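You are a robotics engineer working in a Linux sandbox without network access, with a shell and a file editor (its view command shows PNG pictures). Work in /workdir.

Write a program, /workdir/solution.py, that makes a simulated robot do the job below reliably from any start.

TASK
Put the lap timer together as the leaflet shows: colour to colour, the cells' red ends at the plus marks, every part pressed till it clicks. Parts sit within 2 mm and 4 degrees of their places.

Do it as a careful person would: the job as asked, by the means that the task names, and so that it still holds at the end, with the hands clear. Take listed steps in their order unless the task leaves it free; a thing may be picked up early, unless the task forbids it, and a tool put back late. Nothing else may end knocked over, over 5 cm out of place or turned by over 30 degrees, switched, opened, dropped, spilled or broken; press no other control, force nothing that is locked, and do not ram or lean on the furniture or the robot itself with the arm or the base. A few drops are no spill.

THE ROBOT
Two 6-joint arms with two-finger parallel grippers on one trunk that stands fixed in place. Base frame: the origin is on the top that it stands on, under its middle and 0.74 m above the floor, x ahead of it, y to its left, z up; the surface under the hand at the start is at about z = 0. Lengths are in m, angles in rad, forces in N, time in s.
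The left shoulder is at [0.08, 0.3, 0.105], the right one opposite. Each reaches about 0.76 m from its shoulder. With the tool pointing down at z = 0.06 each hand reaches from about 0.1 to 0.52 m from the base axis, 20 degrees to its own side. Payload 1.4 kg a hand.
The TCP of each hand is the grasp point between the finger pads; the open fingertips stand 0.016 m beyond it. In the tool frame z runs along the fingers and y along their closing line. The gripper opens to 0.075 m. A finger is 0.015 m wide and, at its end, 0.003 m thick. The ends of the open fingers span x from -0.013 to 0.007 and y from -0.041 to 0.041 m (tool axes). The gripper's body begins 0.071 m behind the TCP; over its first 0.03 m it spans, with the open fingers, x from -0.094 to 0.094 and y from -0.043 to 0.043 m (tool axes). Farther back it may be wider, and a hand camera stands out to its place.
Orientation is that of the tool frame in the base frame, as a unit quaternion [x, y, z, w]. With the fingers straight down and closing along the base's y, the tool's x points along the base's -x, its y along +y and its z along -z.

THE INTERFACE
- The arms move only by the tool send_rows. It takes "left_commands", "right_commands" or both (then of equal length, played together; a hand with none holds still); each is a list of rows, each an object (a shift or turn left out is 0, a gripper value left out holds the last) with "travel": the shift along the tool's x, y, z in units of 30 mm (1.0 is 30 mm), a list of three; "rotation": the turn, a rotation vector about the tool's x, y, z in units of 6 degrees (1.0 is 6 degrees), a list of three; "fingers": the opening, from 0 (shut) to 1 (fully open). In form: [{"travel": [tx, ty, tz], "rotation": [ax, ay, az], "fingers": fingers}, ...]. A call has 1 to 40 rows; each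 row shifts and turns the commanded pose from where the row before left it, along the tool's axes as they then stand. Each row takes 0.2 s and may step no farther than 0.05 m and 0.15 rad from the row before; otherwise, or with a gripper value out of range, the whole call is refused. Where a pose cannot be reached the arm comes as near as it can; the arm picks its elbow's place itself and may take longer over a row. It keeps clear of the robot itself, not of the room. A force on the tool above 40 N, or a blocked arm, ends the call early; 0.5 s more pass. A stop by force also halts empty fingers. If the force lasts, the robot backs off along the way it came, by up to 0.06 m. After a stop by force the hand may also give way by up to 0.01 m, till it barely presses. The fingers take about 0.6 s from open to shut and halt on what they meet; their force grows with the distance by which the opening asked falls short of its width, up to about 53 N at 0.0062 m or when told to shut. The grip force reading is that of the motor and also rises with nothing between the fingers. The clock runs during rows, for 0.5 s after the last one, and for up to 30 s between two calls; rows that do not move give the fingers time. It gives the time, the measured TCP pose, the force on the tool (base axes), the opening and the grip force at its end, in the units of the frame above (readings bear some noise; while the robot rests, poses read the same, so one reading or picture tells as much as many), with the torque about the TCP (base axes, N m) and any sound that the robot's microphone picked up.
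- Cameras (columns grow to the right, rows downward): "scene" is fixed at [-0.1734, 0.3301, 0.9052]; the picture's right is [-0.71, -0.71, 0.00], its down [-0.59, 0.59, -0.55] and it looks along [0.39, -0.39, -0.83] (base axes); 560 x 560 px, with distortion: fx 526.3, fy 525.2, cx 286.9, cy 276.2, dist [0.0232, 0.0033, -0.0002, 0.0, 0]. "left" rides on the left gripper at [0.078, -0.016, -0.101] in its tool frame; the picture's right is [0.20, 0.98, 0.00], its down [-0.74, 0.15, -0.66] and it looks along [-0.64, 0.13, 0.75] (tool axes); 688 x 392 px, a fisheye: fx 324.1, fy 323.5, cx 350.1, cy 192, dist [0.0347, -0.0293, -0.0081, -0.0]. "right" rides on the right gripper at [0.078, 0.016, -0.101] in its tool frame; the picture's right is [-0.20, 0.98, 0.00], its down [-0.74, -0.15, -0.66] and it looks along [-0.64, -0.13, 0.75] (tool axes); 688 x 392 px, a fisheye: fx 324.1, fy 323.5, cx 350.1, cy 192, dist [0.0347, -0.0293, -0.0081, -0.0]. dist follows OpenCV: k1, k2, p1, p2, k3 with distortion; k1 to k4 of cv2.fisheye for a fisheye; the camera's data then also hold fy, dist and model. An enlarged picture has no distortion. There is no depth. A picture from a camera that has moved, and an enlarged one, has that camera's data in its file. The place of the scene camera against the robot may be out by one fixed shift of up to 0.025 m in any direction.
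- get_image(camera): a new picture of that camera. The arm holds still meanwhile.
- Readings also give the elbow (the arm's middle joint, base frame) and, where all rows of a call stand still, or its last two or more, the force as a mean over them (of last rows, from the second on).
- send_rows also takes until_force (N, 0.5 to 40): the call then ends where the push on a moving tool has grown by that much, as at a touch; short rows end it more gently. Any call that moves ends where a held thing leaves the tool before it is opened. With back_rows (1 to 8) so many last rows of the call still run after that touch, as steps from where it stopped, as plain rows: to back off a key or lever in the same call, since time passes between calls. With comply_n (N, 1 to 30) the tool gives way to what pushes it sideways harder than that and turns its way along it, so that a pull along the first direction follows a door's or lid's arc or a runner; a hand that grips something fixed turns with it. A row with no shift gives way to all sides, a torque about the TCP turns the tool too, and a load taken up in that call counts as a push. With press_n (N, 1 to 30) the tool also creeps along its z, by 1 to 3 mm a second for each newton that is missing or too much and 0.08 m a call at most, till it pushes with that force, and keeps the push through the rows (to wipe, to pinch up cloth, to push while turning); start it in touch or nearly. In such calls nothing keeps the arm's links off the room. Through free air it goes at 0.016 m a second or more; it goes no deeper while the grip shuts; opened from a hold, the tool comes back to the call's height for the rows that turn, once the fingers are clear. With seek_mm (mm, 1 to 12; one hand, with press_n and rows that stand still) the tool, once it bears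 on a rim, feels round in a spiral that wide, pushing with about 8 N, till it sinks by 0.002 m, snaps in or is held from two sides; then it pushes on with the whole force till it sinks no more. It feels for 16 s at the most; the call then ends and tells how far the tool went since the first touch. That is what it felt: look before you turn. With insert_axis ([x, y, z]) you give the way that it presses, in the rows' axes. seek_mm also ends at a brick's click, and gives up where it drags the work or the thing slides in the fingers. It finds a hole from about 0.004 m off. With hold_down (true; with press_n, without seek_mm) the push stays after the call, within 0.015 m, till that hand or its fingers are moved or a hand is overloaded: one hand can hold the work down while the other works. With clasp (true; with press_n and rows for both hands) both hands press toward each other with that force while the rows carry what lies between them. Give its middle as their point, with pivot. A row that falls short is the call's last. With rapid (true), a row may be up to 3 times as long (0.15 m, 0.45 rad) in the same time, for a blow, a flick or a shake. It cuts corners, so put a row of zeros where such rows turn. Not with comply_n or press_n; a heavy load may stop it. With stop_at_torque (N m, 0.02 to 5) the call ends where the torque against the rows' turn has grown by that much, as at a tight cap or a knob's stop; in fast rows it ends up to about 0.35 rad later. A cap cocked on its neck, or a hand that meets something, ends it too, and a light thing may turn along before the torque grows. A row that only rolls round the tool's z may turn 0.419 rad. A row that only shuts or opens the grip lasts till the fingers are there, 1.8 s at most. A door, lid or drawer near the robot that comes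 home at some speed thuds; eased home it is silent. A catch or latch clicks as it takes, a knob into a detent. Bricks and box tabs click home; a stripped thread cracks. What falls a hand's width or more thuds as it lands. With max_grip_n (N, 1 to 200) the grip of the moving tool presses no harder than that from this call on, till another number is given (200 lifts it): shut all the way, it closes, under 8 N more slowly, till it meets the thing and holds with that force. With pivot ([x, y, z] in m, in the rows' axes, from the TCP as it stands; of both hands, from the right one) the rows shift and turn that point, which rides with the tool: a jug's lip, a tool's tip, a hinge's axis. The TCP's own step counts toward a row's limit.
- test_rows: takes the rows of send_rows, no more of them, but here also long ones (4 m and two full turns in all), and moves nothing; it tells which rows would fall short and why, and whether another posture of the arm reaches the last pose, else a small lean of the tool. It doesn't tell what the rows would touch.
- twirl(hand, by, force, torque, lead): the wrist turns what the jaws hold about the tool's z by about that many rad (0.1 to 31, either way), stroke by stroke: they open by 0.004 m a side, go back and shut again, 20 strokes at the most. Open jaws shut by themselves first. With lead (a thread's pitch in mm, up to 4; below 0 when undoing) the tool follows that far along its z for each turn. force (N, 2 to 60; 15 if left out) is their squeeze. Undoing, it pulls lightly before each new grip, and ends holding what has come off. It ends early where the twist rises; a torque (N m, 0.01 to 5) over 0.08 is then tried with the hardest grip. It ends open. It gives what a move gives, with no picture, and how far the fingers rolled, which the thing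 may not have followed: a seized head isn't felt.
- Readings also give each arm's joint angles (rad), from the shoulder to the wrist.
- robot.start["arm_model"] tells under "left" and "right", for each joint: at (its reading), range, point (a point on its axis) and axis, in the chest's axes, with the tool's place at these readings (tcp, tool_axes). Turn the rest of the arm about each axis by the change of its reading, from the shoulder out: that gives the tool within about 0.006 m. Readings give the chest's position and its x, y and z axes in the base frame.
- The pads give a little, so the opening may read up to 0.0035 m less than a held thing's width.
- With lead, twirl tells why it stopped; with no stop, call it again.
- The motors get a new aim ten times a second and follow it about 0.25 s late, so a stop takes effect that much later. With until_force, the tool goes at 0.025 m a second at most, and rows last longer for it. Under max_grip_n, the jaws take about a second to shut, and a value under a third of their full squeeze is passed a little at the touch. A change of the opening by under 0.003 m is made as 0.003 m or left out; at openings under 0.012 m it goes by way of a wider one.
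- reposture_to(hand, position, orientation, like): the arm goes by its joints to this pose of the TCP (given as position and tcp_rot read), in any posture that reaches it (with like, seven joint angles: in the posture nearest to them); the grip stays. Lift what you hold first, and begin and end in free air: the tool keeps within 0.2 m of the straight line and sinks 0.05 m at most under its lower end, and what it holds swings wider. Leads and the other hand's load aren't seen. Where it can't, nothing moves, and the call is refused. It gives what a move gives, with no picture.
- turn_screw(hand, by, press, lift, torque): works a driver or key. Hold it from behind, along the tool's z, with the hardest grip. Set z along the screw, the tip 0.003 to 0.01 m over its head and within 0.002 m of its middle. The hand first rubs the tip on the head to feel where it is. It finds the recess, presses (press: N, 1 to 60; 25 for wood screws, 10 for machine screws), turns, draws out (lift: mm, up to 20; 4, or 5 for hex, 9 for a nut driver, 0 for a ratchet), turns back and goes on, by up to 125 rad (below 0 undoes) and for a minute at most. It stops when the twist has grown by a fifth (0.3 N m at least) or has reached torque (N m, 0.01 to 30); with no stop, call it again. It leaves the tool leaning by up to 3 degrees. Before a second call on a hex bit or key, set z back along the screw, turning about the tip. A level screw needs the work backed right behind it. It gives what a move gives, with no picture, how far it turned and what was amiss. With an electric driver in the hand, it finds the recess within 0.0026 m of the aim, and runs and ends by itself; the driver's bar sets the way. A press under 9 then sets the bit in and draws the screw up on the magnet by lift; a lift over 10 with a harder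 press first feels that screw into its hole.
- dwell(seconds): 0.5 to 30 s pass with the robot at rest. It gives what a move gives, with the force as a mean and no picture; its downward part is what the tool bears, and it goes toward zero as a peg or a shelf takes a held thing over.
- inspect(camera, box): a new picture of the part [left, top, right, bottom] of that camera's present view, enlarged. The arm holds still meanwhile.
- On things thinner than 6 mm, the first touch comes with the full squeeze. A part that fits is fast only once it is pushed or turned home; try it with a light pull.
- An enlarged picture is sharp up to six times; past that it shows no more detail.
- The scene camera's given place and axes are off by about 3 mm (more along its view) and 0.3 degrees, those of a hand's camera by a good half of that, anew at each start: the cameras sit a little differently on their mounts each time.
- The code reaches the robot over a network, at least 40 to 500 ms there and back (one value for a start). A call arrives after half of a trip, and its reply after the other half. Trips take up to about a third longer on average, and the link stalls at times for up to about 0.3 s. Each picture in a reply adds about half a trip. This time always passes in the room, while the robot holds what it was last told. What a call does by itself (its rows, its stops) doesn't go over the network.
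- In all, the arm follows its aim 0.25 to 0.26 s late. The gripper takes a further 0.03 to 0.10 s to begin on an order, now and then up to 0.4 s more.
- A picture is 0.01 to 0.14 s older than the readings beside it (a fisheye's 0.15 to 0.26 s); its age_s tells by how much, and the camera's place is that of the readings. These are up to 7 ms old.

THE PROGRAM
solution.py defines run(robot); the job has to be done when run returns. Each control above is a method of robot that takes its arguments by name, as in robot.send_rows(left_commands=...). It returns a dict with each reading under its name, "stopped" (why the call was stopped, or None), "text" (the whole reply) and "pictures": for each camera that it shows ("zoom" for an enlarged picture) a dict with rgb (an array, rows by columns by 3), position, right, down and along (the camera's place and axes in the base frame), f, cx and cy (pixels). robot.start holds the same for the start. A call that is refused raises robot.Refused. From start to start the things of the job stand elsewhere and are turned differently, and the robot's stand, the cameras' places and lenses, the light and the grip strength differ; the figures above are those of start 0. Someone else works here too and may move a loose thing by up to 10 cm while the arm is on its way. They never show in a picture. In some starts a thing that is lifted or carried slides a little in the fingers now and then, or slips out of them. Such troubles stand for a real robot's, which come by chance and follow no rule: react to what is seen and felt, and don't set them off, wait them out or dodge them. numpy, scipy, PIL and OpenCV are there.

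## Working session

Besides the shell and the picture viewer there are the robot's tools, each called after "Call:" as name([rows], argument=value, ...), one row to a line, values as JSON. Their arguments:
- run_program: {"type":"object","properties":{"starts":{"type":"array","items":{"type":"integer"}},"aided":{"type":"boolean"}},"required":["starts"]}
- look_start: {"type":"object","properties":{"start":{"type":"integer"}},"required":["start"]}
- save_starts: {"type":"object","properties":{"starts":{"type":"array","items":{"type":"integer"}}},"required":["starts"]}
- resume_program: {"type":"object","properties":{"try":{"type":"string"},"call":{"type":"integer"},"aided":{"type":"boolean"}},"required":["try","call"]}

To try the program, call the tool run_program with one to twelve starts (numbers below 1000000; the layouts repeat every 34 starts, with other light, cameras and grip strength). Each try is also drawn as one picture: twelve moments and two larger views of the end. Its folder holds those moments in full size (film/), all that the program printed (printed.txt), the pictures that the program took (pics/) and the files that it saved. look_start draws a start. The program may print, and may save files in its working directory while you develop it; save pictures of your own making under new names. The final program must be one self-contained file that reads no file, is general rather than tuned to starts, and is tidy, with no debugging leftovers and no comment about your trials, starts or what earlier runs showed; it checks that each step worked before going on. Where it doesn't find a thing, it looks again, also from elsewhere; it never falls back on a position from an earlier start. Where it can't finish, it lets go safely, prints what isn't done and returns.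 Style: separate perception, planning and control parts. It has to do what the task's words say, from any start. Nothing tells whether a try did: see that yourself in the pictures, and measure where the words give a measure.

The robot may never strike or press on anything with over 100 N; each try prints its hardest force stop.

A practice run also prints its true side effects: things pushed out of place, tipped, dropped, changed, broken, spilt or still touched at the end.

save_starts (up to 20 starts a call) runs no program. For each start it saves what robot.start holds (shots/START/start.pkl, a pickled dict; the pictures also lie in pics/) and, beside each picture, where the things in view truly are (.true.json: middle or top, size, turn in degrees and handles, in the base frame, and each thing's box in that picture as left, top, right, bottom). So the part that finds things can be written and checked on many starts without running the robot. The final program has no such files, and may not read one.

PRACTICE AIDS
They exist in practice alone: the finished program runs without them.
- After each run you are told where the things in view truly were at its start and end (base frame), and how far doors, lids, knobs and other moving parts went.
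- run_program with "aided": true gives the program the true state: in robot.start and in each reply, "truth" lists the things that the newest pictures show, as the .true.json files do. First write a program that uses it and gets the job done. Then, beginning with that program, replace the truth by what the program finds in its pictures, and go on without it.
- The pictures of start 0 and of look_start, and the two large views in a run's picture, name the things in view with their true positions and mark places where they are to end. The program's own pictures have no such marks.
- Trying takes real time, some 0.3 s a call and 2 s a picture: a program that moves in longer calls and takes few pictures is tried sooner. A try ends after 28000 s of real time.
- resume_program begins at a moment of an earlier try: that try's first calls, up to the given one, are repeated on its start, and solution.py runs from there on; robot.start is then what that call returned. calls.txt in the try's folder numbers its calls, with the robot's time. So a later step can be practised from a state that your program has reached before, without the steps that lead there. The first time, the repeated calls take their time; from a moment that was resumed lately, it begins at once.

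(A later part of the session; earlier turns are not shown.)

```bash
cd /workdir && cat src/d_vision.py src/f_calibration.py src/g_bench.py
```

```text
# ======================================================================================
# Perception: pictures, and the fitting of shapes to them
# ======================================================================================

TABLE_TINT = np.array([1.0, 0.815, 0.59], np.float32)


def likeness(hsv, colour):
    """How well (0 to 1) HSV values agree with a colour, given as an index or an array of them."""
    h, s, v = np.moveaxis(hsv, -1, 0)
    margins = []
    for table in (COLOUR_TABLE, GLARE_TABLE):
        hue, spread, low_s, high_s, low_v, high_v = np.moveaxis(table[colour], -1, 0)
        off_hue = np.abs((h - hue + 180) % 360 - 180) * np.where(low_s > 0, 1, np.clip((s - 0.12) / 0.18, 0, 1))
        margins.append(np.minimum.reduce([(spread - off_hue) / 8, (s - low_s) / 0.14, (high_s - s) / 0.14,
                                          (v - low_v) / 0.08, (high_v - v) / 0.2]))
    return np.clip(0.5 + np.maximum(*margins), 0, 1)


def table_tone(rgb):
    """The usual colour of the table's wood in a picture, or None if little of it shows."""
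    pixels = np.ascontiguousarray(rgb[::4, ::4], np.float32)
    h, s, v = np.moveaxis(cv2.cvtColor(pixels, cv2.COLOR_RGB2HSV), -1, 0)
    wood = (h > 20) & (h < 48) & (s > 0.22) & (s < 0.62) & (v > 0.15) & (v < 0.98)
    return np.median(pixels[wood], axis=0) if wood.mean() > 0.03 else None


def camera_pose(picture):
    axes = np.array([picture["right"], picture["down"], picture["along"]], float).T
    return pose_of(Rotation.from_matrix(axes).as_matrix(), picture["position"])


class View:
    """An undistorted picture, the pose of its camera and the things known to stand in the way."""

    def __init__(self, picture, camera, tints, blockers):
        """`tints` lists how the wood looked to this camera so far; the picture's colours are set right by them."""
        rgb = picture["rgb"].astype(np.float32) / 255
        tone = table_tone(rgb)
        if tone is not None:
            tints.append(tone / tone[0])
        level = np.percentile(rgb[::4, ::4], 92) + 0.05 if tone is None else tone[0]
        self.rgb = rgb * (0.7 / level * TABLE_TINT / np.median(tints or [TABLE_TINT], axis=0)).astype(np.float32)
        self.burnt = (picture["rgb"] > 240).sum(2) > 1
        self.given = camera_pose(picture)
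        self.f, self.centre = picture["f"], np.array([picture["cx"], picture["cy"]])
        self.size = np.array(self.rgb.shape[1::-1])
        self.camera, self.blockers = camera, list(blockers)
        self._blurred = {}

    @property
    def eye(self):
        return self.camera[:3, 3]

    def blurred(self, sigma):
        if sigma not in self._blurred:
            self._blurred[sigma] = cv2.GaussianBlur(self.rgb, (0, 0), sigma)
        return self._blurred[sigma]

    def hsv(self):
        if "hsv" not in self._blurred:
            self._blurred["hsv"] = cv2.cvtColor(self.blurred(1.0), cv2.COLOR_RGB2HSV)
        return self._blurred["hsv"]

    def mask(self, colour):
        return likeness(self.hsv(), COLOUR_INDEX[colour])

    def project(self, points):
        local = (np.asarray(points) - self.eye) @ self.camera[:3, :3]
        return local[..., :2] / np.maximum(local[..., 2:], 1e-3) * self.f + self.centre

    def rays(self, pixels):
        flat = (np.asarray(pixels, float) - self.centre) / self.f
        return unit(np.concatenate([flat, np.ones_like(flat[..., :1])], -1) @ self.camera[:3, :3].T)

    def on_level(self, pixels, height):
        rays = self.rays(pixels)
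        return self.eye + rays * ((height - self.eye[2]) / np.minimum(rays[..., 2:], -1e-3))

    def shows(self, pixels, margin=0):
        return np.all((pixels >= margin) & (pixels <= self.size - 1 - margin), axis=-1)

    def sample(self, image, pixels):
        """An image's values at pixels; naught outside the picture."""
        columns, rows = np.moveaxis(np.clip(pixels + 0.5, 0, self.size - 1).astype(int), -1, 0)
        return (image[rows, columns].T * self.shows(pixels).T).T

    def scale(self, points):
        """Pixels per metre at points."""
        return self.f / np.maximum((points - self.eye) @ self.camera[:3, 2], 0.02)

    def first_hit(self, things, rays):
        """Depth, thing number, solid number and colour of what each ray meets first."""
        depth = np.full(len(rays), np.inf)
        thing, solid, colour = (np.full(len(rays), value) for value in (-1, -1, ANY))
        for number, (shape, pose) in enumerate(things):
            d, s = shape.cast(carry(inverse(pose), self.eye), rays @ pose[:3, :3])
            closer = d < depth
            if closer.any():
                depth[closer], thing[closer], solid[closer] = d[closer], number, s[closer]
                colour[closer] = shape.tints(pose, self.eye, rays[closer], d[closer], s[closer])
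        return depth, thing, solid, colour

    def cover(self, things, margin=0):
        """The pixels that these things take up, widened by so many pixels."""
        covered = np.zeros(self.size[::-1], np.uint8)
        for shape, pose in things:
            for solid in shape.solids:
                points = carry(pose, solid.points)
                if ((points - self.eye) @ self.camera[:3, 2]).max() > 0.03:
                    outline = cv2.convexHull(np.clip(self.project(points), -2e4, 2e4).astype(np.int32))
                    cv2.fillConvexPoly(covered, outline, 1)
        return cv2.dilate(covered, np.ones((2 * int(margin) + 1,) * 2, np.uint8)) > 0


class Outline:
    """The edges of a shape that a view should show, with the colours expected on both sides."""

    def __init__(self, view, shape, pose, others=(), count=260):
        self.view = view
        scale = view.scale(carry(pose, shape.middle))
        spacing = max(3.0, 14 * min(shape.radius * scale, 450) / count) / scale
        points, tangents, owner, crease = shape.contour(carry(inverse(pose), view.eye), spacing)
        self.points, self.tangents, self.spacing = points, tangents, spacing
        pixels, normals = self.place(pose)
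        framed = view.shows(pixels, 4)
        self.keep(framed)
        pixels, normals, owner, crease = pixels[framed], normals[framed], owner[framed], crease[framed]
        things = [(shape, pose), *others, *view.blockers]
        distance = np.linalg.norm(carry(pose, self.points) - view.eye, axis=1)
        bevel = np.array([s.bevel for s in shape.solids])[owner]
        step = (np.maximum(1.5, (0.25 * MM + 0.45 * bevel) * view.f / distance))[:, None] * normals
        hits = view.first_hit(things, view.rays(np.vstack([pixels - step, pixels + step])))
        depth, thing, solid, colours = (column.reshape(2, -1) for column in hits)
        own = (thing == 0) & (solid == owner)
        covered = (~own & (depth < distance - 1.5 * MM - 6 * np.linalg.norm(step, axis=1) * distance / view.f)).any(0)
        contrast = (SHADED[colours[0]] != SHADED[colours[1]]) | (colours == ANY).any(0)
        distinct = np.where(crease, own.all(0), own.any(0) & contrast)
        mirrors_table = (own & (colours == ANY)).any(0) & ~crease
        self.colours, self.crease = colours.T, crease
        self.faint = np.where(shape.colours[owner] == STEEL, mirrors_table, crease)
        self.keep(distinct & ~covered, "colours", "crease", "faint")

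    def keep(self, chosen, *more):
        for name in ("points", "tangents", *more):
            setattr(self, name, getattr(self, name)[chosen])

    def place(self, pose):
        pixels = self.view.project(carry(pose, self.points))
        ahead = unit(self.view.project(carry(pose, self.points + 0.1 * MM * self.tangents)) - pixels)
        return pixels, ahead[:, ::-1] * (1, -1)

    def response(self, pixels, normals, offsets, stride):
        """How much the picture looks like the expected edge at these offsets along the normals."""
        image = self.view.blurred(0.8 * stride)
        spots = pixels[:, None] + offsets[None, :, None] * normals[:, None]
        sideways = 1.5 * stride * normals[:, None, ::-1] * (1, -1)
        profile = sum(cv2.remap(image, (spots + k * sideways).astype(np.float32), None, cv2.INTER_LINEAR,
                                borderMode=cv2.BORDER_REPLICATE) for k in (-1, 0, 1)) / 3
        hsv = cv2.cvtColor(profile, cv2.COLOR_RGB2HSV)
        tone = np.sqrt(profile + 0.02)
        slope = tone[:, 4:-2] - tone[:, 2:-4]
        slope = np.linalg.norm(slope - 0.6 * slope.mean(2, keepdims=True), axis=2)
        first, second = (likeness(hsv, self.colours[:, k, None]) for k in (0, 1))
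        agree = (0.05 + first[:, :-6]) * (0.05 + second[:, 6:])
        change = np.maximum(first[:, :-6] - first[:, 6:], second[:, 6:] - second[:, :-6])
        vague = self.crease | (COLOUR_TABLE[self.colours, 5] - COLOUR_TABLE[self.colours, 4] > 2.9).all(1)
        gate = agree * np.where(vague[:, None], 0.7, 0.25 + 0.75 * np.clip(change, 0, 1))
        return slope, gate

    def match(self, pose, reach):
        """For each edge point: the pixel of the best edge within reach, its normal and a weight."""
        pixels, normals = self.place(pose)
        stride = 1 if reach <= 10 else 2 if reach <= 24 else 4
        half = int(np.ceil(reach / stride)) + 1
        offsets = np.arange(-half - 3, half + 4) * float(stride)
        slope, gate = self.response(pixels, normals, offsets, stride)
        offsets = offsets[3:-3]
        peak = np.zeros(slope.shape, bool)
        peak[:, 1:-1] = (slope[:, 1:-1] >= slope[:, :-2]) & (slope[:, 1:-1] > slope[:, 2:])
        merit = np.where(peak, gate * slope / (slope + 0.03), 0)
        best = np.clip(np.argmax(merit * np.exp(-0.7 * (offsets / reach) ** 2), axis=1), 1, len(offsets) - 2)
        rows = np.arange(len(best))
        before, at, after = (slope[rows, best + k] for k in (-1, 0, 1))
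        fine = np.clip(0.5 * (before - after) / np.minimum(before - 2 * at + after, -1e-6), -0.5, 0.5)
        found = pixels + (offsets[best] + fine * stride)[:, None] * normals
        return found, normals, np.clip(merit[rows, best] / 0.4, 0, 1) ** 2

    def equations(self, pose, found, normals):
        """Misfits in pixels, and how they change with a twist of the pose."""
        view = self.view
        arms = self.points @ pose[:3, :3].T
        local = (arms + pose[:3, 3] - view.eye) @ view.camera[:3, :3]
        flat = local[:, :2] / local[:, 2:]
        gradient = np.column_stack([normals, -np.sum(normals * flat, 1)]) * (view.f / local[:, 2:])
        gradient = gradient @ view.camera[:3, :3].T
        misfit = np.sum(normals * (found - flat * view.f - view.centre), 1)
        return misfit, np.hstack([gradient, np.cross(arms, gradient)])


def stiffness(shifts, turns, axes=np.eye(3), about=np.zeros(3)):
    """Information matrix of a belief that is uncertain by these mm and degrees along the axes.

    The shifts hold for the point that lies `about` from the origin of the pose."""
    to_point = np.eye(6)
    to_point[:3, 3:] = np.cross(np.eye(3), about).T
    spread = np.r_[np.broadcast_to(shifts, 3) * MM, np.broadcast_to(turns, 3) * DEG]
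    root = (np.kron(np.eye(2), axes.T) / spread[:, None]) @ to_point
    return root.T @ root


class Fit:
    """A shape's pose, refined on the edges of one or more views from a guess and a prior belief."""

    def __init__(self, views, shape, guess, belief, reach=12, prior=None, others=(), count=260):
        prior = guess if prior is None else prior
        self.pose, self.quality, self.count, self.extent = guess, 0.0, 0, 0.0
        self.information, self.covariance, self.outlines = np.zeros((6, 6)), np.linalg.inv(belief), []
        reaches = [reach]
        while reaches[-1] > 3.1:
            reaches.append(max(3.0, reaches[-1] * 0.6))
        for stage, reach in enumerate(reaches + [3.0]):
            if stage % 2 == 0:
                self.outlines = [o for o in (Outline(v, shape, self.pose, others, count) for v in views)
                                 if len(o.points) > 5]
            if not self.outlines:
                return
            matches = [o.match(self.pose, reach) for o in self.outlines]
            trust = np.concatenate([m[2] * np.where(o.faint, 0.4, 1) for o, m in zip(self.outlines, matches)])
            for _ in range(3):
                parts = [o.equations(self.pose, *m[:2]) for o, m in zip(self.outlines, matches)]
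                misfit, jacobian = (np.concatenate(column) for column in zip(*parts))
                noise = max(1.0, reach / 3)
                weight = trust / (1 + (misfit / noise) ** 2) ** 2 / (2.5 * noise) ** 2
                self.information = jacobian.T @ (weight[:, None] * jacobian)
                pull = jacobian.T @ (weight * misfit) - belief @ difference(self.pose, prior)
                self.pose = nudged(self.pose, np.linalg.solve(self.information + belief, pull))
        plain = ~np.concatenate([o.faint for o in self.outlines])
        self.count = int(plain.sum())
        self.extent = sum(o.spacing * np.sum(~o.faint) for o in self.outlines)
        self.quality = float(np.sum((np.sqrt(trust) / (1 + (misfit / 2) ** 4))[plain]) / max(self.count, 1))
        self.covariance = np.linalg.inv(self.information + belief)


VIVID = ("red", "orange", "yellow", "green", "pale green", "blue", "purple")


def slide_onto(view, shape, pose, reach, others=(), choices=2):
    """Poses, shifted across the line of sight by up to `reach` pixels, at which the colours agree best."""
    outline = Outline(view, shape, pose, others, count=400)
    if len(outline.points) < 10:
        return [pose]
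    pixels, normals = outline.place(pose)
    cell, span = 4, int(reach / 4) + 1
    score = np.zeros((2 * span + 1, 2 * span + 1), np.float32)
    for colour in VIVID:
        side = (SHADED[outline.colours] == SHADED[COLOUR_INDEX[colour]]) @ np.array([-1, 1])
        if np.count_nonzero(side) < 3:
            continue
        mask = cv2.GaussianBlur(cv2.resize(view.mask(colour), None, fx=1 / cell, fy=1 / cell,
                                           interpolation=cv2.INTER_AREA), (0, 0), 1.2)
        template = np.zeros(mask.shape, np.float32)
        for sign, distance in ((1, 3), (-1, -9)):
            spots = ((pixels + side[:, None] * distance * normals)[side != 0] / cell).astype(int)
            np.add.at(template, tuple(np.clip(spots, 0, np.array(mask.shape[::-1]) - 1).T[::-1]), sign)
        score += cv2.matchTemplate(np.pad(mask, span), template, cv2.TM_CCORR)
    offsets = (np.indices(score.shape)[::-1] - span) * cell
    score *= np.exp(-0.3 * np.sum(offsets ** 2, 0) / reach ** 2)
    middle = carry(pose, outline.points.mean(0))
    poses = []
    for _ in range(choices):
        row, column = np.unravel_index(score.argmax(), score.shape)
        if score[row, column] <= 0:
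            break
        poses.append(shift(view.camera[:3, :2] @ offsets[:, row, column] / view.scale(middle)) @ pose)
        score[max(row - 5, 0):row + 6, max(column - 5, 0):column + 6] = 0
    return poses or [pose]


# ======================================================================================
# Perception: where the arms and the cameras truly are
# ======================================================================================

def tool_reading(reply, side):
    return pose_of(Rotation.from_quat(reply[f"{side}_tcp_rot"]).as_matrix(), reply[f"{side}_position"])


class Rig:
    """The errors of the arms' readings and of the cameras' places, learnt from sightings of the timer's base."""

    ARM_SPREAD = np.r_[np.array([0.7, 0.7, 0.7, 4, 1.5, 2.5]) * DEG, [4 * MM] * 3, [0.5 * DEG] * 2,
                       [1.5 * MM] * 3, [0.25 * DEG] * 3]
    SPREAD = np.r_[ARM_SPREAD, ARM_SPREAD, 1, 1, 10]

    def __init__(self, start):
        self.homes = {side: tool_reading(start, side) for side in MIRROR}
        self.given_mounts = {side: inverse(self.homes[side]) @ camera_pose(start["pictures"][side]) for side in MIRROR}
        self.builds, self.mounts, self.sightings = {}, {}, []
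        self.adopt(np.zeros(len(self.SPREAD)))

    def adopt(self, values):
        self.values = values
        for side, own in zip(MIRROR, values[:34].reshape(2, -1)):
            build = Build(side, pose_of(turn([*own[9:11], 0]), foot_of(side)), own[:6])
            build.foot[:3, 3] += (self.homes[side] - build.true_pose(self.homes[side]))[:3, 3] + own[6:9]
            self.builds[side], self.mounts[side] = build, nudged(self.given_mounts[side], own[11:])
        self.base = flat_pose(*values[34:])

    def camera(self, name, given):
        """The true pose of a camera whose pose is given as this."""
        if name == "scene":
            return given
        return self.builds[name].true_pose(given @ inverse(self.given_mounts[name])) @ self.mounts[name]

    def learn(self, name, view, fit):
        """Take in one more sighting of the base, and explain all of them anew."""
        lever = fit.pose[:3, 3] - view.eye
        wobble = stiffness(0.6, 0.2, about=-0.6 * lever)
        weight = np.linalg.cholesky(np.linalg.inv(fit.covariance + np.linalg.inv(wobble))).T
        if not self.sightings:
            self.values[34:] = *fit.pose[:2, 3], heading(fit.pose[:3, 0])
        self.sightings.append((name, view.given, inverse(view.camera) @ fit.pose, weight))
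        found = least_squares(self.misfits, self.values / self.SPREAD, loss="soft_l1", f_scale=2.5, max_nfev=12)
        self.adopt(found.x * self.SPREAD)

    def misfits(self, scaled):
        self.adopt(scaled * self.SPREAD)
        return np.concatenate([scaled] + [weight @ difference(self.camera(name, given) @ seen, self.base)
                                          for name, given, seen, weight in self.sightings])

    def sighted(self, name):
        return sum(sighting[0] == name for sighting in self.sightings)


# ======================================================================================
# What is known of the work table
# ======================================================================================

class Bench:
    """The table's corners, what has been seen of it, and the poses of the base, the parts and the other things."""

    SPOTS = np.stack(np.meshgrid(np.arange(-0.3, 1, 0.01), np.arange(-1, 1, 0.01), 0, indexing="ij"), -1)[:, :, 0]

    def __init__(self):
        self.steps = leaflet_steps()
        self.parts = [part for step in self.steps for part in step]
        self.table = np.array([[-0.05, -0.42], [0.49, 0.42]])  # at first just the room that the hands start in
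        self.wood = np.zeros(self.SPOTS.shape[:2], bool)
        self.doubt = np.ones(self.SPOTS.shape[:2], np.float32)  # how likely a missing part is to lie there
        self.base = None
        self.fixtures = {}

    def things(self, *left_out):
        """Shapes and poses of all that stands on the table, but for the parts or shapes named."""
        things = [(part.kind.shape, part.pose) for part in self.parts
                  if part.pose is not None and part.state != "held" and part not in left_out]
        return things + [(shape, pose) for shape, pose in [(BASE, self.base), *self.fixtures.items()]
                         if pose is not None and shape not in left_out]

    def mounted(self):
        return [part for part in self.parts if part.state in ("placed", "seated")]

    def timer_face(self):
        """The shape by which the timer is known, the lid once that is on and else the base, and its pose in the timer."""
        return next(((LID.shape, part.seat) for part in self.mounted() if part.kind is LID), (BASE, np.eye(4)))

    def move_timer(self, pose):
        self.base = flat_pose(*pose[:2, 3], heading(pose[:3, 0]))
        for part in self.mounted():
            part.pose = self.base @ part.seat

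    def on_table(self, points, margin=0.0):
        return np.all((points[..., :2] > self.table[0] + margin) & (points[..., :2] < self.table[1] - margin), -1)

    def measure_table(self, view):
        """Widen the table to the wood that a view shows."""
        self.wood |= view.sample((view.mask("wood") > 0.5) & ~view.cover(view.blockers), view.project(self.SPOTS))
        solid = cv2.morphologyEx(self.wood.astype(np.uint8), cv2.MORPH_OPEN, np.ones((5, 5)))
        count, labels, boxes, _ = cv2.connectedComponentsWithStats(cv2.dilate(solid, np.ones((3, 3))))
        if count > 1:
            spots = self.SPOTS[(labels == 1 + boxes[1:, 4].argmax()) & (solid > 0), :2]
            for axis in (0, 1):
                lines, counts = np.unique(spots[:, axis], return_counts=True)
                ends = lines[counts >= min(12, counts.max())][[0, -1]] + (0.01, -0.01)
                self.table[:, axis] = np.sort([*self.table[:, axis], *ends])[[0, -1]]

    def note_seen(self, view):
        """Lower the doubt where a view shows the table sharply, and well away from whatever is in its way."""
        clear = ~view.cover(view.blockers + [entry for entry in self.fixtures.items() if entry[0] is LEAFLET],
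                            0.03 * view.f)
        pixels = view.project(self.SPOTS)
        self.doubt[view.sample(clear, pixels) & view.shows(pixels, 30) & (view.scale(self.SPOTS) > 1 / MM)] *= 0.15

    def suspect(self, point, radius, weight):
        self.doubt += weight * np.exp(-np.sum((self.SPOTS - point)[..., :2] ** 2, -1) / radius ** 2)

    def most_doubtful(self, tried):
        """The point of the table within reach around which a missing part is most likely to lie."""
        reach = np.min([np.linalg.norm(self.SPOTS - foot_of(side), axis=-1) for side in MIRROR], axis=0)
        doubt = self.doubt * (self.on_table(self.SPOTS, 0.02) & (reach < 0.62))
        doubt *= Terrain(self.things() + STANDS, self.table).height(self.SPOTS, 0) < 0.045
        gain = cv2.GaussianBlur(doubt, (0, 0), 6) * np.sqrt(doubt)
        for point in tried:
            gain *= 1 - 0.8 * np.exp(-np.sum((self.SPOTS - point) ** 2, -1) / 0.07 ** 2)
        return self.SPOTS.reshape(-1, 3)[gain.argmax()]

    def missing(self):
        return [part for part in self.parts if part.pose is None]
```

```bash
cd /workdir && cat src/e_finding.py src/n_survey.py
```

```text
# ======================================================================================
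# Perception: finding things in pictures
# ======================================================================================

def blobs(view, colour, hidden, busy=None):
    """Middles (pixels) and areas (square mm) of the patches of one colour, the largest first.

    Where the picture is `busy`, narrow strips of the colour are passed over."""
    mask = ((view.mask(colour) > 0.6) & ~hidden).astype(np.uint8)
    if busy is not None:
        width = int(0.01 * view.scale(view.on_level(view.size / 2, 0.02))) + 1
        closed = cv2.morphologyEx(mask, cv2.MORPH_CLOSE, np.ones((width // 4 + 1,) * 2))
        mask[busy] = cv2.morphologyEx(closed, cv2.MORPH_OPEN, cv2.getStructuringElement(2, (width, width)))[busy]
    _, _, boxes, middles = cv2.connectedComponentsWithStats(mask)
    spots = view.on_level(middles[1:], 0.015)
    areas = boxes[1:, 4] * ((spots - view.eye) @ view.camera[:3, 2] / view.f / MM) ** 2
    return [(middles[1 + i], areas[i]) for i in np.argsort(-areas) if boxes[1 + i, 4] > 8]


def find_marked(view, shape, others, levels=(0,), riders=()):
    """The base or the lid, known by its row of four coloured marks; a Fit or None.

    It stands at one of the levels. Riders are things that it bears, with their poses in its axes."""
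    marks = {s.colour: s.points.mean(0) for s in shape.solids if s.colour in SOCKET_X and s.points[0, 1] > 0}
    hidden = view.cover([thing for thing in others if thing[0] is LEAFLET] + view.blockers)
    patches = {colour: np.reshape([pixel for pixel, area in blobs(view, colour, hidden) if 40 < area < 1600][:12], (-1, 2))
               for colour in marks}
    guesses = []
    for level, (a, b) in itertools.product(levels, itertools.combinations(marks, 2)):
        seen = {colour: view.on_level(patches[colour], mark[2] + level) for colour, mark in marks.items()}
        for p, q in itertools.product(seen[a], seen[b]):
            if abs(length(q - p) / length(marks[b] - marks[a]) - 1) < 0.2:
                pose = flat_pose(0, 0, heading(q - p))
                pose[:3, 3] = (p + q) / 2 - carry(pose, (marks[a] + marks[b]) / 2)
                misses = [np.linalg.norm(seen[c] - carry(pose, marks[c]), axis=1).min(initial=1) for c in marks]
                guesses.append((np.exp(-(np.array(misses) / 0.012) ** 2).sum(), pose))
    guesses.sort(key=lambda guess: -guess[0])
    tried = []
    for _, pose in guesses:
        if len(tried) < 5 and all(length(difference(pose, other) * [1, 1, 1, 0, 0, 0.1]) > 0.008 for other in tried):
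            tried.append(pose)
            near = [*others, *((rider, pose @ place) for rider, place in riders)]
            fit = Fit([view], shape, pose, stiffness(15, 8), 0.012 * view.scale(pose[:3, 3]), others=near, count=600)
            if fit.quality > 0.6 and fit.count > 120 and agreement(view, shape, fit.pose, near)[0] > 0.6:
                return fit
    return None


def agreement(view, shape, pose, others):
    """How well the picture has a shape's colours where it shows, the area of that (square mm), and its share."""
    pixels = view.project(carry(pose, shape.points))
    low, high = np.clip([pixels.min(0), pixels.max(0)], -view.size, 2 * view.size)
    grid = np.stack(np.meshgrid(*np.linspace(low, high, 44).T), -1).reshape(-1, 2)
    rays = view.rays(grid)
    whole = np.isfinite(view.first_hit([(shape, pose)], rays)[0])
    grid, rays = grid[whole & view.shows(grid)], rays[whole & view.shows(grid)]
    _, thing, _, colours = view.first_hit([(shape, pose), *others, *view.blockers], rays)
    telling = (thing == 0) & (colours != ANY)
    likes = likeness(view.sample(view.hsv(), grid[telling]), colours[telling])
    likes = np.maximum(likes, 0.8 * view.sample(view.burnt, grid[telling]))
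    area = np.prod((high - low) / 43) / (view.scale(carry(pose, shape.middle)) * MM) ** 2
    return likes.sum() / max(len(likes), 1), area * len(likes), np.sum(thing == 0) / max(whole.sum(), 1)


def find_leaflet(views, others):
    """The leaflet, known by its pale printed sheet with wood before its foot; a pose or None."""
    def on_sheet(xs, heights):
        return [(x, -96.5 + 0.5 * s, 2 + 0.866 * s) for x in xs for s in heights]

    along = np.linspace(-195, 195, 9)
    probes = (on_sheet(along, (15, 70, 140, 210, 270)), on_sheet((-235, 235), (40, 100, 160, 220, 280)),
              [(x, -112, 0) for x in np.linspace(-220, 220, 14)])
    grid = itertools.product(np.arange(0.4, 0.9, 0.012), np.arange(-0.5, 0.5, 0.015), np.arange(-114, -65, 6) * DEG)
    x, y, angle = np.array(list(grid)).T
    poses = spins(2, angle)
    poses[:, 0, 3], poses[:, 1, 3] = x, y
    scores = np.zeros(len(poses))
    for view in views:
        free, wood = ~view.cover([*others, *view.blockers]), view.mask("wood")
        pale = np.minimum(view.mask("white"), 1 - wood)
        grain = np.abs(view.blurred(0.8) - view.blurred(2.4)).mean(2) * cv2.erode(1 - wood, np.ones((5, 5))) * free
        printed = np.minimum(cv2.GaussianBlur(pale, (0, 0), 2), cv2.GaussianBlur(grain, (0, 0), 8) / 0.01)
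        for points, mask in zip(probes, (2 * (printed - 0.5), 0.5 * (0.5 - printed), wood - 0.6)):
            pixels = view.project(carry(poses, np.array(points) * MM))
            scores += view.sample(mask * free, pixels).mean(1)
    fit = Fit(views, LEAFLET, poses[scores.argmax()], stiffness((20, 20, 3), (1, 1, 5)), 20, others=others)
    return fit.pose if scores.max() > 0.5 and fit.quality > 0.25 else None


class RidgeMap:
    """A plan of the table that shows where there are sharp edges in the wood, as a mean over many views."""

    CELL = 2 * MM
    SPOTS = np.stack(np.meshgrid(np.arange(-0.1, 0.7, CELL), np.arange(-0.8, 0.8, CELL), 0.005, indexing="ij"), -1)[:, :, 0]

    def __init__(self):
        self.sums, self.counts = np.zeros((2, *self.SPOTS.shape[:2]), np.float32)

    def add(self, view, things):
        scale = view.scale(view.on_level(view.size / 2, 0)) * MM
        light = np.log(view.rgb.mean(2) + 0.03)
        fine, coarse = (cv2.GaussianBlur(light, (0, 0), max(width, width * scale / 1.6)) for width in (0.75, 2))
        h, s, v = np.moveaxis(view.hsv(), -1, 0)
        wood = (h > 18) & (h < 48) & (s > 0.2) & (s < 0.72) & (v > 0.12) & ~view.cover(things + view.blockers, 3)
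        wood = cv2.erode(wood.astype(np.uint8), np.ones((2 * int(3 * scale) + 1,) * 2))
        pixels = view.project(self.SPOTS)
        seen = view.sample(wood, pixels) * (view.scale(self.SPOTS) > 1 / MM)
        self.sums += seen * view.sample(np.minimum(cv2.dilate(np.abs(fine - coarse), np.ones((3, 3))) / 0.06, 1), pixels)
        self.counts += seen

    def find(self, shape):
        """The pose of a wooden slab with pegs, or None."""
        plan = (self.sums - 0.25 * self.counts) / np.maximum(self.counts, 1)
        half, reach = shape.solids[0].points.max(0)[:2], int(shape.radius / self.CELL) + 8
        spots = (np.indices((2 * reach + 1,) * 2).transpose(1, 2, 0) - reach) * self.CELL
        pegs, padded = np.array([solid.profile[:2] for solid in shape.solids[1:]]), np.pad(plan, reach)
        best, pose = 0.25, None
        for angle in np.arange(0, 180, 2) * DEG:
            local = spots @ turn(angle * Z)[:2, :2]
            off_rim = np.abs((np.abs(local) - half).max(-1))
            edges = np.exp(-(np.minimum(off_rim, np.linalg.norm(local[:, :, None] - pegs, axis=-1).min(-1)) / 0.002) ** 2)
            plain = np.abs(off_rim - 0.009) < 0.003
            template = (edges / edges.sum() - plain / plain.sum()).astype(np.float32)
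            _, score, _, spot = cv2.minMaxLoc(cv2.matchTemplate(padded, template, cv2.TM_CCORR))
            if score > best:
                best, pose = score, flat_pose(*self.SPOTS[spot[::-1]][:2], angle)
        print("   slab", round(best, 2), pose is not None and (pose[:2, 3], heading(pose[:3, 0]) / DEG))
        return pose


def poses_by_colour(view, kind, pixel, hidden, level):
    """Poses in which a part that lies near this pixel would show its colours as they are there, the best first."""
    shape, inner, outer = kind.shape, 21, 42
    cell = shape.radius * view.scale(view.on_level(pixel, level + 0.01)) / 18
    warp = np.column_stack([np.eye(2) * cell, pixel - outer * cell])

    def patch(image):
        return cv2.warpAffine(image, warp, (2 * outer + 1,) * 2, flags=cv2.INTER_LINEAR | cv2.WARP_INVERSE_MAP)

    hsv = cv2.cvtColor(patch(view.blurred(max(1.0, round(cell / 2.5)))), cv2.COLOR_RGB2HSV)
    free = patch((~hidden).astype(np.float32))
    maps = {colour: (likeness(hsv, colour) - 0.45) * free
            for colour in {GREY, *shape.colours, *SHADED[shape.colours]} - {STEEL, ANY}}
    rays = view.rays(pixel + cell * (np.indices((2 * inner + 1,) * 2)[::-1].reshape(2, -1).T - inner))
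    found = []
    for rest in kind.rests:
        for pose in spins(2, evenly(1 if kind.round and abs(rest[2, 2]) > 0.9 else 24)) @ raised(rest, level):
            height = carry(pose, shape.middle)[2]
            pose[:2, 3] += view.on_level(pixel, height)[:2]
            colours = view.first_hit([(shape, pose)], rays)[3].reshape(2 * inner + 1, -1)
            score = sum(cv2.matchTemplate(fitting, (colours == colour).astype(np.float32), cv2.TM_CCORR)
                        for colour, fitting in maps.items() if colour in colours)
            _, best, _, spot = cv2.minMaxLoc(score)
            moved = view.on_level(pixel + cell * (np.array(spot) + inner - outer), height) - view.on_level(pixel, height)
            found.append((best, shift(moved) @ pose))
    return [pose for best, pose in sorted(found, key=lambda entry: -entry[0]) if best > 0]


def support(points, things):
    """The height of the things, or else of the table, under each point."""
    eye = points.mean(0) + 3 * Z
    rays = unit(points - eye)
    depths = [shape.cast(carry(inverse(pose), eye), rays @ pose[:3, :3])[0] for shape, pose in things]
    return np.maximum(eye[2] + rays[:, 2] * np.min(depths, axis=0, initial=np.inf), 0)


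def settled(shape, pose, eye, things):
    """A pose moved along the line of sight till the shape rests on what is under it, if it nearly does."""
    points = carry(pose, np.vstack([shape.points] + [(s.points + s.points[::-1]) / 2 for s in shape.solids]))
    middle = carry(pose, shape.middle)
    points[:, :2] += 3 * MM * unit((middle - points)[:, :2])
    gap = np.min(points[:, 2] - support(points, things))
    return shift(-gap * (middle - eye) / (middle - eye)[2]) @ pose if -7 * MM < gap < 4 * MM else pose


class Sighting:
    """A part fitted to a view, with measures of how well it accounts for what is seen."""

    def __init__(self, view, kind, guess, others, belief=None, reach=0.005):
        middle = guess[:3, :3] @ kind.shape.middle
        if belief is None:
            perched = kind is LID or support(carry(guess, kind.shape.points), others).max() > MM
            belief = stiffness((12, 12, 8 if perched else 3), (12, 12, 15) if perched else (4, 4, 15), about=middle)
        scale = view.scale(guess[:3, 3] + middle)
        self.kind, self.view = kind, view
        self.fit = Fit([view], kind.shape, guess, belief, max(5.0, reach * scale), others=others,
                       count=600 if kind is LID else 260)
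        self.pose = self.fit.pose
        self.fill, area, self.share = agreement(view, kind.shape, self.pose, others)
        self.merit = (self.fill - 0.45) * area + 6 * (self.fit.quality - 0.45) * self.fit.extent / MM
        self.fair = (self.fit.quality > 0.45 and self.fill > 0.6 and self.fit.quality + self.fill > 1.26
                     and self.share > 0.4 and self.fit.count > 15)
        self.good = self.fair and self.fit.quality > 0.58 and self.fill > 0.68


def recognise(view, kinds, pixel, others):
    """Sightings of the ways in which a part of these kinds may lie at a pixel."""
    rays = view.rays([pixel])
    depth, number, _, _ = view.first_hit([(shape, raised(pose, 0.012)) for shape, pose in others], rays)
    level = max(view.eye[2] + rays[0, 2] * depth[0] - 0.012, 0) if np.isfinite(depth[0]) else 0
    hidden = view.cover([thing for i, thing in enumerate(others) if not level or i != number[0]] + view.blockers)
    sightings = [Sighting(view, kind, guess, others) for kind in kinds
                 for guess in poses_by_colour(view, kind, pixel, hidden, level)[:8 if level else 5]]
    for first in sorted(sightings, key=lambda sighting: -sighting.merit)[:2]:
        sightings += [Sighting(view, first.kind, first.pose @ twin, others) for twin in first.kind.twins]
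    return sightings


def best_of(sightings):
    best = max(sightings, key=lambda sighting: sighting.merit, default=None)
    return best if best and best.fair else None


def find_parts(view, kinds, others, grounds, wanted):
    """Sightings of parts of these kinds, on the table where `wanted` (a test on points) holds or on those
    of the other things that are `grounds`; and the spots of their colours that remain unexplained."""
    found, others, riddles = [], list(others), []
    margin = 0.004 * view.scale(view.on_level(view.size / 2, 0))
    claimed = view.cover([thing for thing in others if thing[0] not in grounds] + view.blockers, margin)
    busy = view.cover([thing for thing in others if thing[0] in grounds], margin)
    patches = [(area, colour, pixel) for colour in sorted({key for kind in kinds for key in kind.keys})
               for pixel, area in blobs(view, colour, claimed, busy)
               if 50 < area < 2000 and wanted(view.on_level(pixel, 0.012))]
    for _, colour, pixel in sorted(patches, key=lambda patch: (patch[1] not in VIVID, -patch[0]))[:20]:
        if not view.sample(view.cover([(s.kind.shape, s.pose) for s in found], 2), pixel):
            sighting = best_of(recognise(view, [kind for kind in SMALL_KINDS if colour in kind.keys], pixel, others))
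            if sighting and sighting.good and sighting.share > 0.65:
                found.append(sighting)
                others.append((sighting.kind.shape, sighting.pose))
            elif colour in VIVID:
                riddles.append(view.on_level(pixel, 0.012))
    return found, riddles


class Survey:
    """Finds the things on the table, and keeps the bench's record of them up to date."""

    MIDDLE = np.array([0.3, 0, 0])

    def __init__(self, worker):
        self.worker, self.bench = worker, worker.bench
        self.grounds = [PEG_BLOCK, CELL_REST]

    def begin(self):
        worker, bench, ridges = self.worker, self.bench, RidgeMap()
        worker.rest()
        name = self.find_base()
        for side in sorted(MIRROR, key=lambda side: side != name):
            worker.calibrate(side)
        self.find_leaflet()
        for count, view in enumerate(self.sweep(), 1):
            bench.measure_table(view)
            ridges.add(view, bench.things(PEG_BLOCK, CELL_REST))
            if not bench.missing() and count >= 6 or count >= 24:
                poses = {shape: ridges.find(shape) for shape in (PEG_BLOCK, CELL_REST)}
                bench.fixtures.update({shape: pose for shape, pose in poses.items() if pose is not None})
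                if count >= 16 or all(pose is not None for pose in poses.values()):
                    break
        self.grounds = GROUNDS
        for part in bench.parts:
            if part.pose is not None:
                self.note(part, part.pose, part.pose[:3, 3] + Z)

    def overviews(self, point, radius, sides=MIRROR):
        """Wide pictures of the surroundings of a point, by the hands' cameras from several sides."""
        sights = []
        for side in [*sides] * 3:
            try:
                self.worker.face(point, 0.38, [side], sights)
            except NoWay:
                continue
            view = self.worker.view(side, point, radius)
            sights.append(unit(point - view.eye))
            yield side, view

    def find_base(self):
        first = [("scene", self.worker.view("scene", self.MIDDLE, 0.36))]
        for name, view in itertools.chain(first, self.overviews(self.MIDDLE, 0.36)):
            fit = find_marked(view, BASE, [])
            if fit:
                self.bench.base = flat_pose(*fit.pose[:2, 3], heading(fit.pose[:3, 0]))
                return name
        raise Trouble("the timer's base is nowhere to be seen")

    def find_leaflet(self):
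        views = []
        for _, view in self.overviews(self.MIDDLE + 0.12 * X, 0.75):
            views.append(view)
            pose = find_leaflet(views, self.bench.things()) if len(views) > 1 else None
            if pose is not None:
                self.bench.fixtures[LEAFLET] = pose
                break
        for view in views:
            self.bench.measure_table(view)

    def sweep(self):
        """Look the table over with the hands' cameras, the most doubtful places first; yields each view."""
        tried, sights = [], []
        while len(tried) < 40:
            point = self.bench.most_doubtful(tried)
            shun = [sight for sight, other in zip(sights, tried) if length(other - point) < 0.1]
            tried.append(point)
            sights.append(0 * Z)
            try:
                view = self.worker.view(self.worker.face(point, 0.3, shun=shun), point, 0.18)
            except NoWay:
                continue
            sights[-1] = unit(point - view.eye)
            self.take_in(view)
            yield view

    def search(self, part):
        if not any(part.pose is not None for _ in self.sweep()):
            raise Trouble(f"the {part.kind.name} is nowhere to be seen")

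    def take_in(self, view, *known):
        """Bring the record of the loose parts, but for those named, up to date with a view."""
        bench = self.bench
        bench.note_seen(view)
        for part in bench.parts:
            if part.state == "loose" and part.pose is not None and part not in known:
                self.check(view, part)
        for part in bench.missing():
            fit = part.kind is LID and find_marked(view, LID.shape, bench.things(), (0, 0.015, 0.03))
            if fit:
                part.pose = fit.pose
        sightings, riddles = find_parts(view, [part.kind for part in bench.missing()], bench.things(), self.grounds,
                                        lambda point: bench.on_table(point, -0.02))
        for sighting in sightings:
            part = next((part for part in bench.missing() if part.kind is sighting.kind), None)
            if part:
                self.note(part, sighting.pose, view.eye)
        for point in riddles:
            bench.suspect(point, 0.03, 5)

    def note(self, part, pose, eye):
        part.pose = settled(part.kind.shape, pose, eye, self.bench.things(part))

    def check(self, view, part):
        """Fit a part anew if the view shows its place, and give it up as missing if it is plainly not there."""
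        others = self.bench.things(part)
        if agreement(view, part.kind.shape, part.pose, others)[2] > 0.6:
            sighting = Sighting(view, part.kind, part.pose, others)
            if sighting.good:
                self.note(part, sighting.pose, view.eye)
            elif sighting.share > 0.85 and sighting.fill < 0.45:
                self.lose(part)

    def lose(self, part):
        self.bench.suspect(part.pose[:3, 3], 0.1, 5)
        self.bench.suspect(part.pose[:3, 3], 0.3, 0.5)
        part.pose, part.state = None, "loose"

    def examine(self, side, part):
        """A close look at a part that isn't held, and at its surroundings; False if it isn't there."""
        shape, others = part.kind.shape, self.bench.things(part)
        middle = carry(part.pose, shape.middle)
        view = self.worker.view(side, middle, shape.radius + 0.04)
        guesses = [part.pose] + slide_onto(view, shape, part.pose, 0.012 * view.scale(middle), others, 1)
        sightings = [Sighting(view, part.kind, guess, others) for guess in guesses]
        if part.kind is not LID:
            sightings += recognise(view, [part.kind], view.project(middle), others)
        best = best_of(sightings)
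        print("   examine", part.kind.name, [round(s.merit) for s in sightings], "q%.2f f%.2f" % (max(s.fit.quality for s in sightings), max(s.fill for s in sightings)), best and (difference(best.pose, part.pose) / np.repeat([MM, DEG], 3)).round(1))
        if best:
            self.note(part, best.pose, view.eye)
            self.take_in(view, part)
        else:
            self.lose(part)
            self.take_in(self.worker.view(side, middle, 0.17))
        return best is not None

    def sight_timer(self, view, in_front=()):
        """The timer's pose in a view, or None if it isn't made out."""
        bench = self.bench
        face, offset = bench.timer_face()
        riders = [part for part in bench.parts if part.state == "seated" and face is BASE]
        shape = Shape(face.solids + [solid.placed(part.seat) for part in riders for solid in part.kind.shape.solids])
        others = [thing for thing in bench.things(BASE, *riders) if thing[0] is not face] + list(in_front)
        fit = Fit([view], shape, bench.base @ offset, stiffness((8, 8, 4), (1, 1, 3)), 24, others=others, count=1200)
        print("   timer", round(fit.quality, 2), fit.count, (difference(fit.pose, bench.base @ offset) / np.repeat([MM, DEG], 3)).round(1), fit.count and (np.sqrt(np.diag(fit.covariance)) / np.repeat([MM, DEG], 3)).round(2))
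        return fit.pose @ inverse(offset) if fit.quality > 0.4 and fit.count > 60 else None

    def find_timer(self, side):
        """Look for the timer from farther off, and note it if it has been moved."""
        bench = self.bench
        shape, offset = bench.timer_face()
        riders = [(part.kind.shape, inverse(offset) @ part.seat) for part in bench.mounted() if part.kind.shape is not shape]
        for _, view in self.overviews(bench.base[:3, 3], 0.22, [side]):
            fit = find_marked(view, shape, bench.things(BASE, *bench.mounted()), [offset[2, 3]], riders)
            if fit:
                change = difference(fit.pose @ inverse(offset), bench.base)
                if length(change[:2]) > 0.005 or abs(change[5]) > 2 * DEG:
                    bench.move_timer(fit.pose @ inverse(offset))
                return
```

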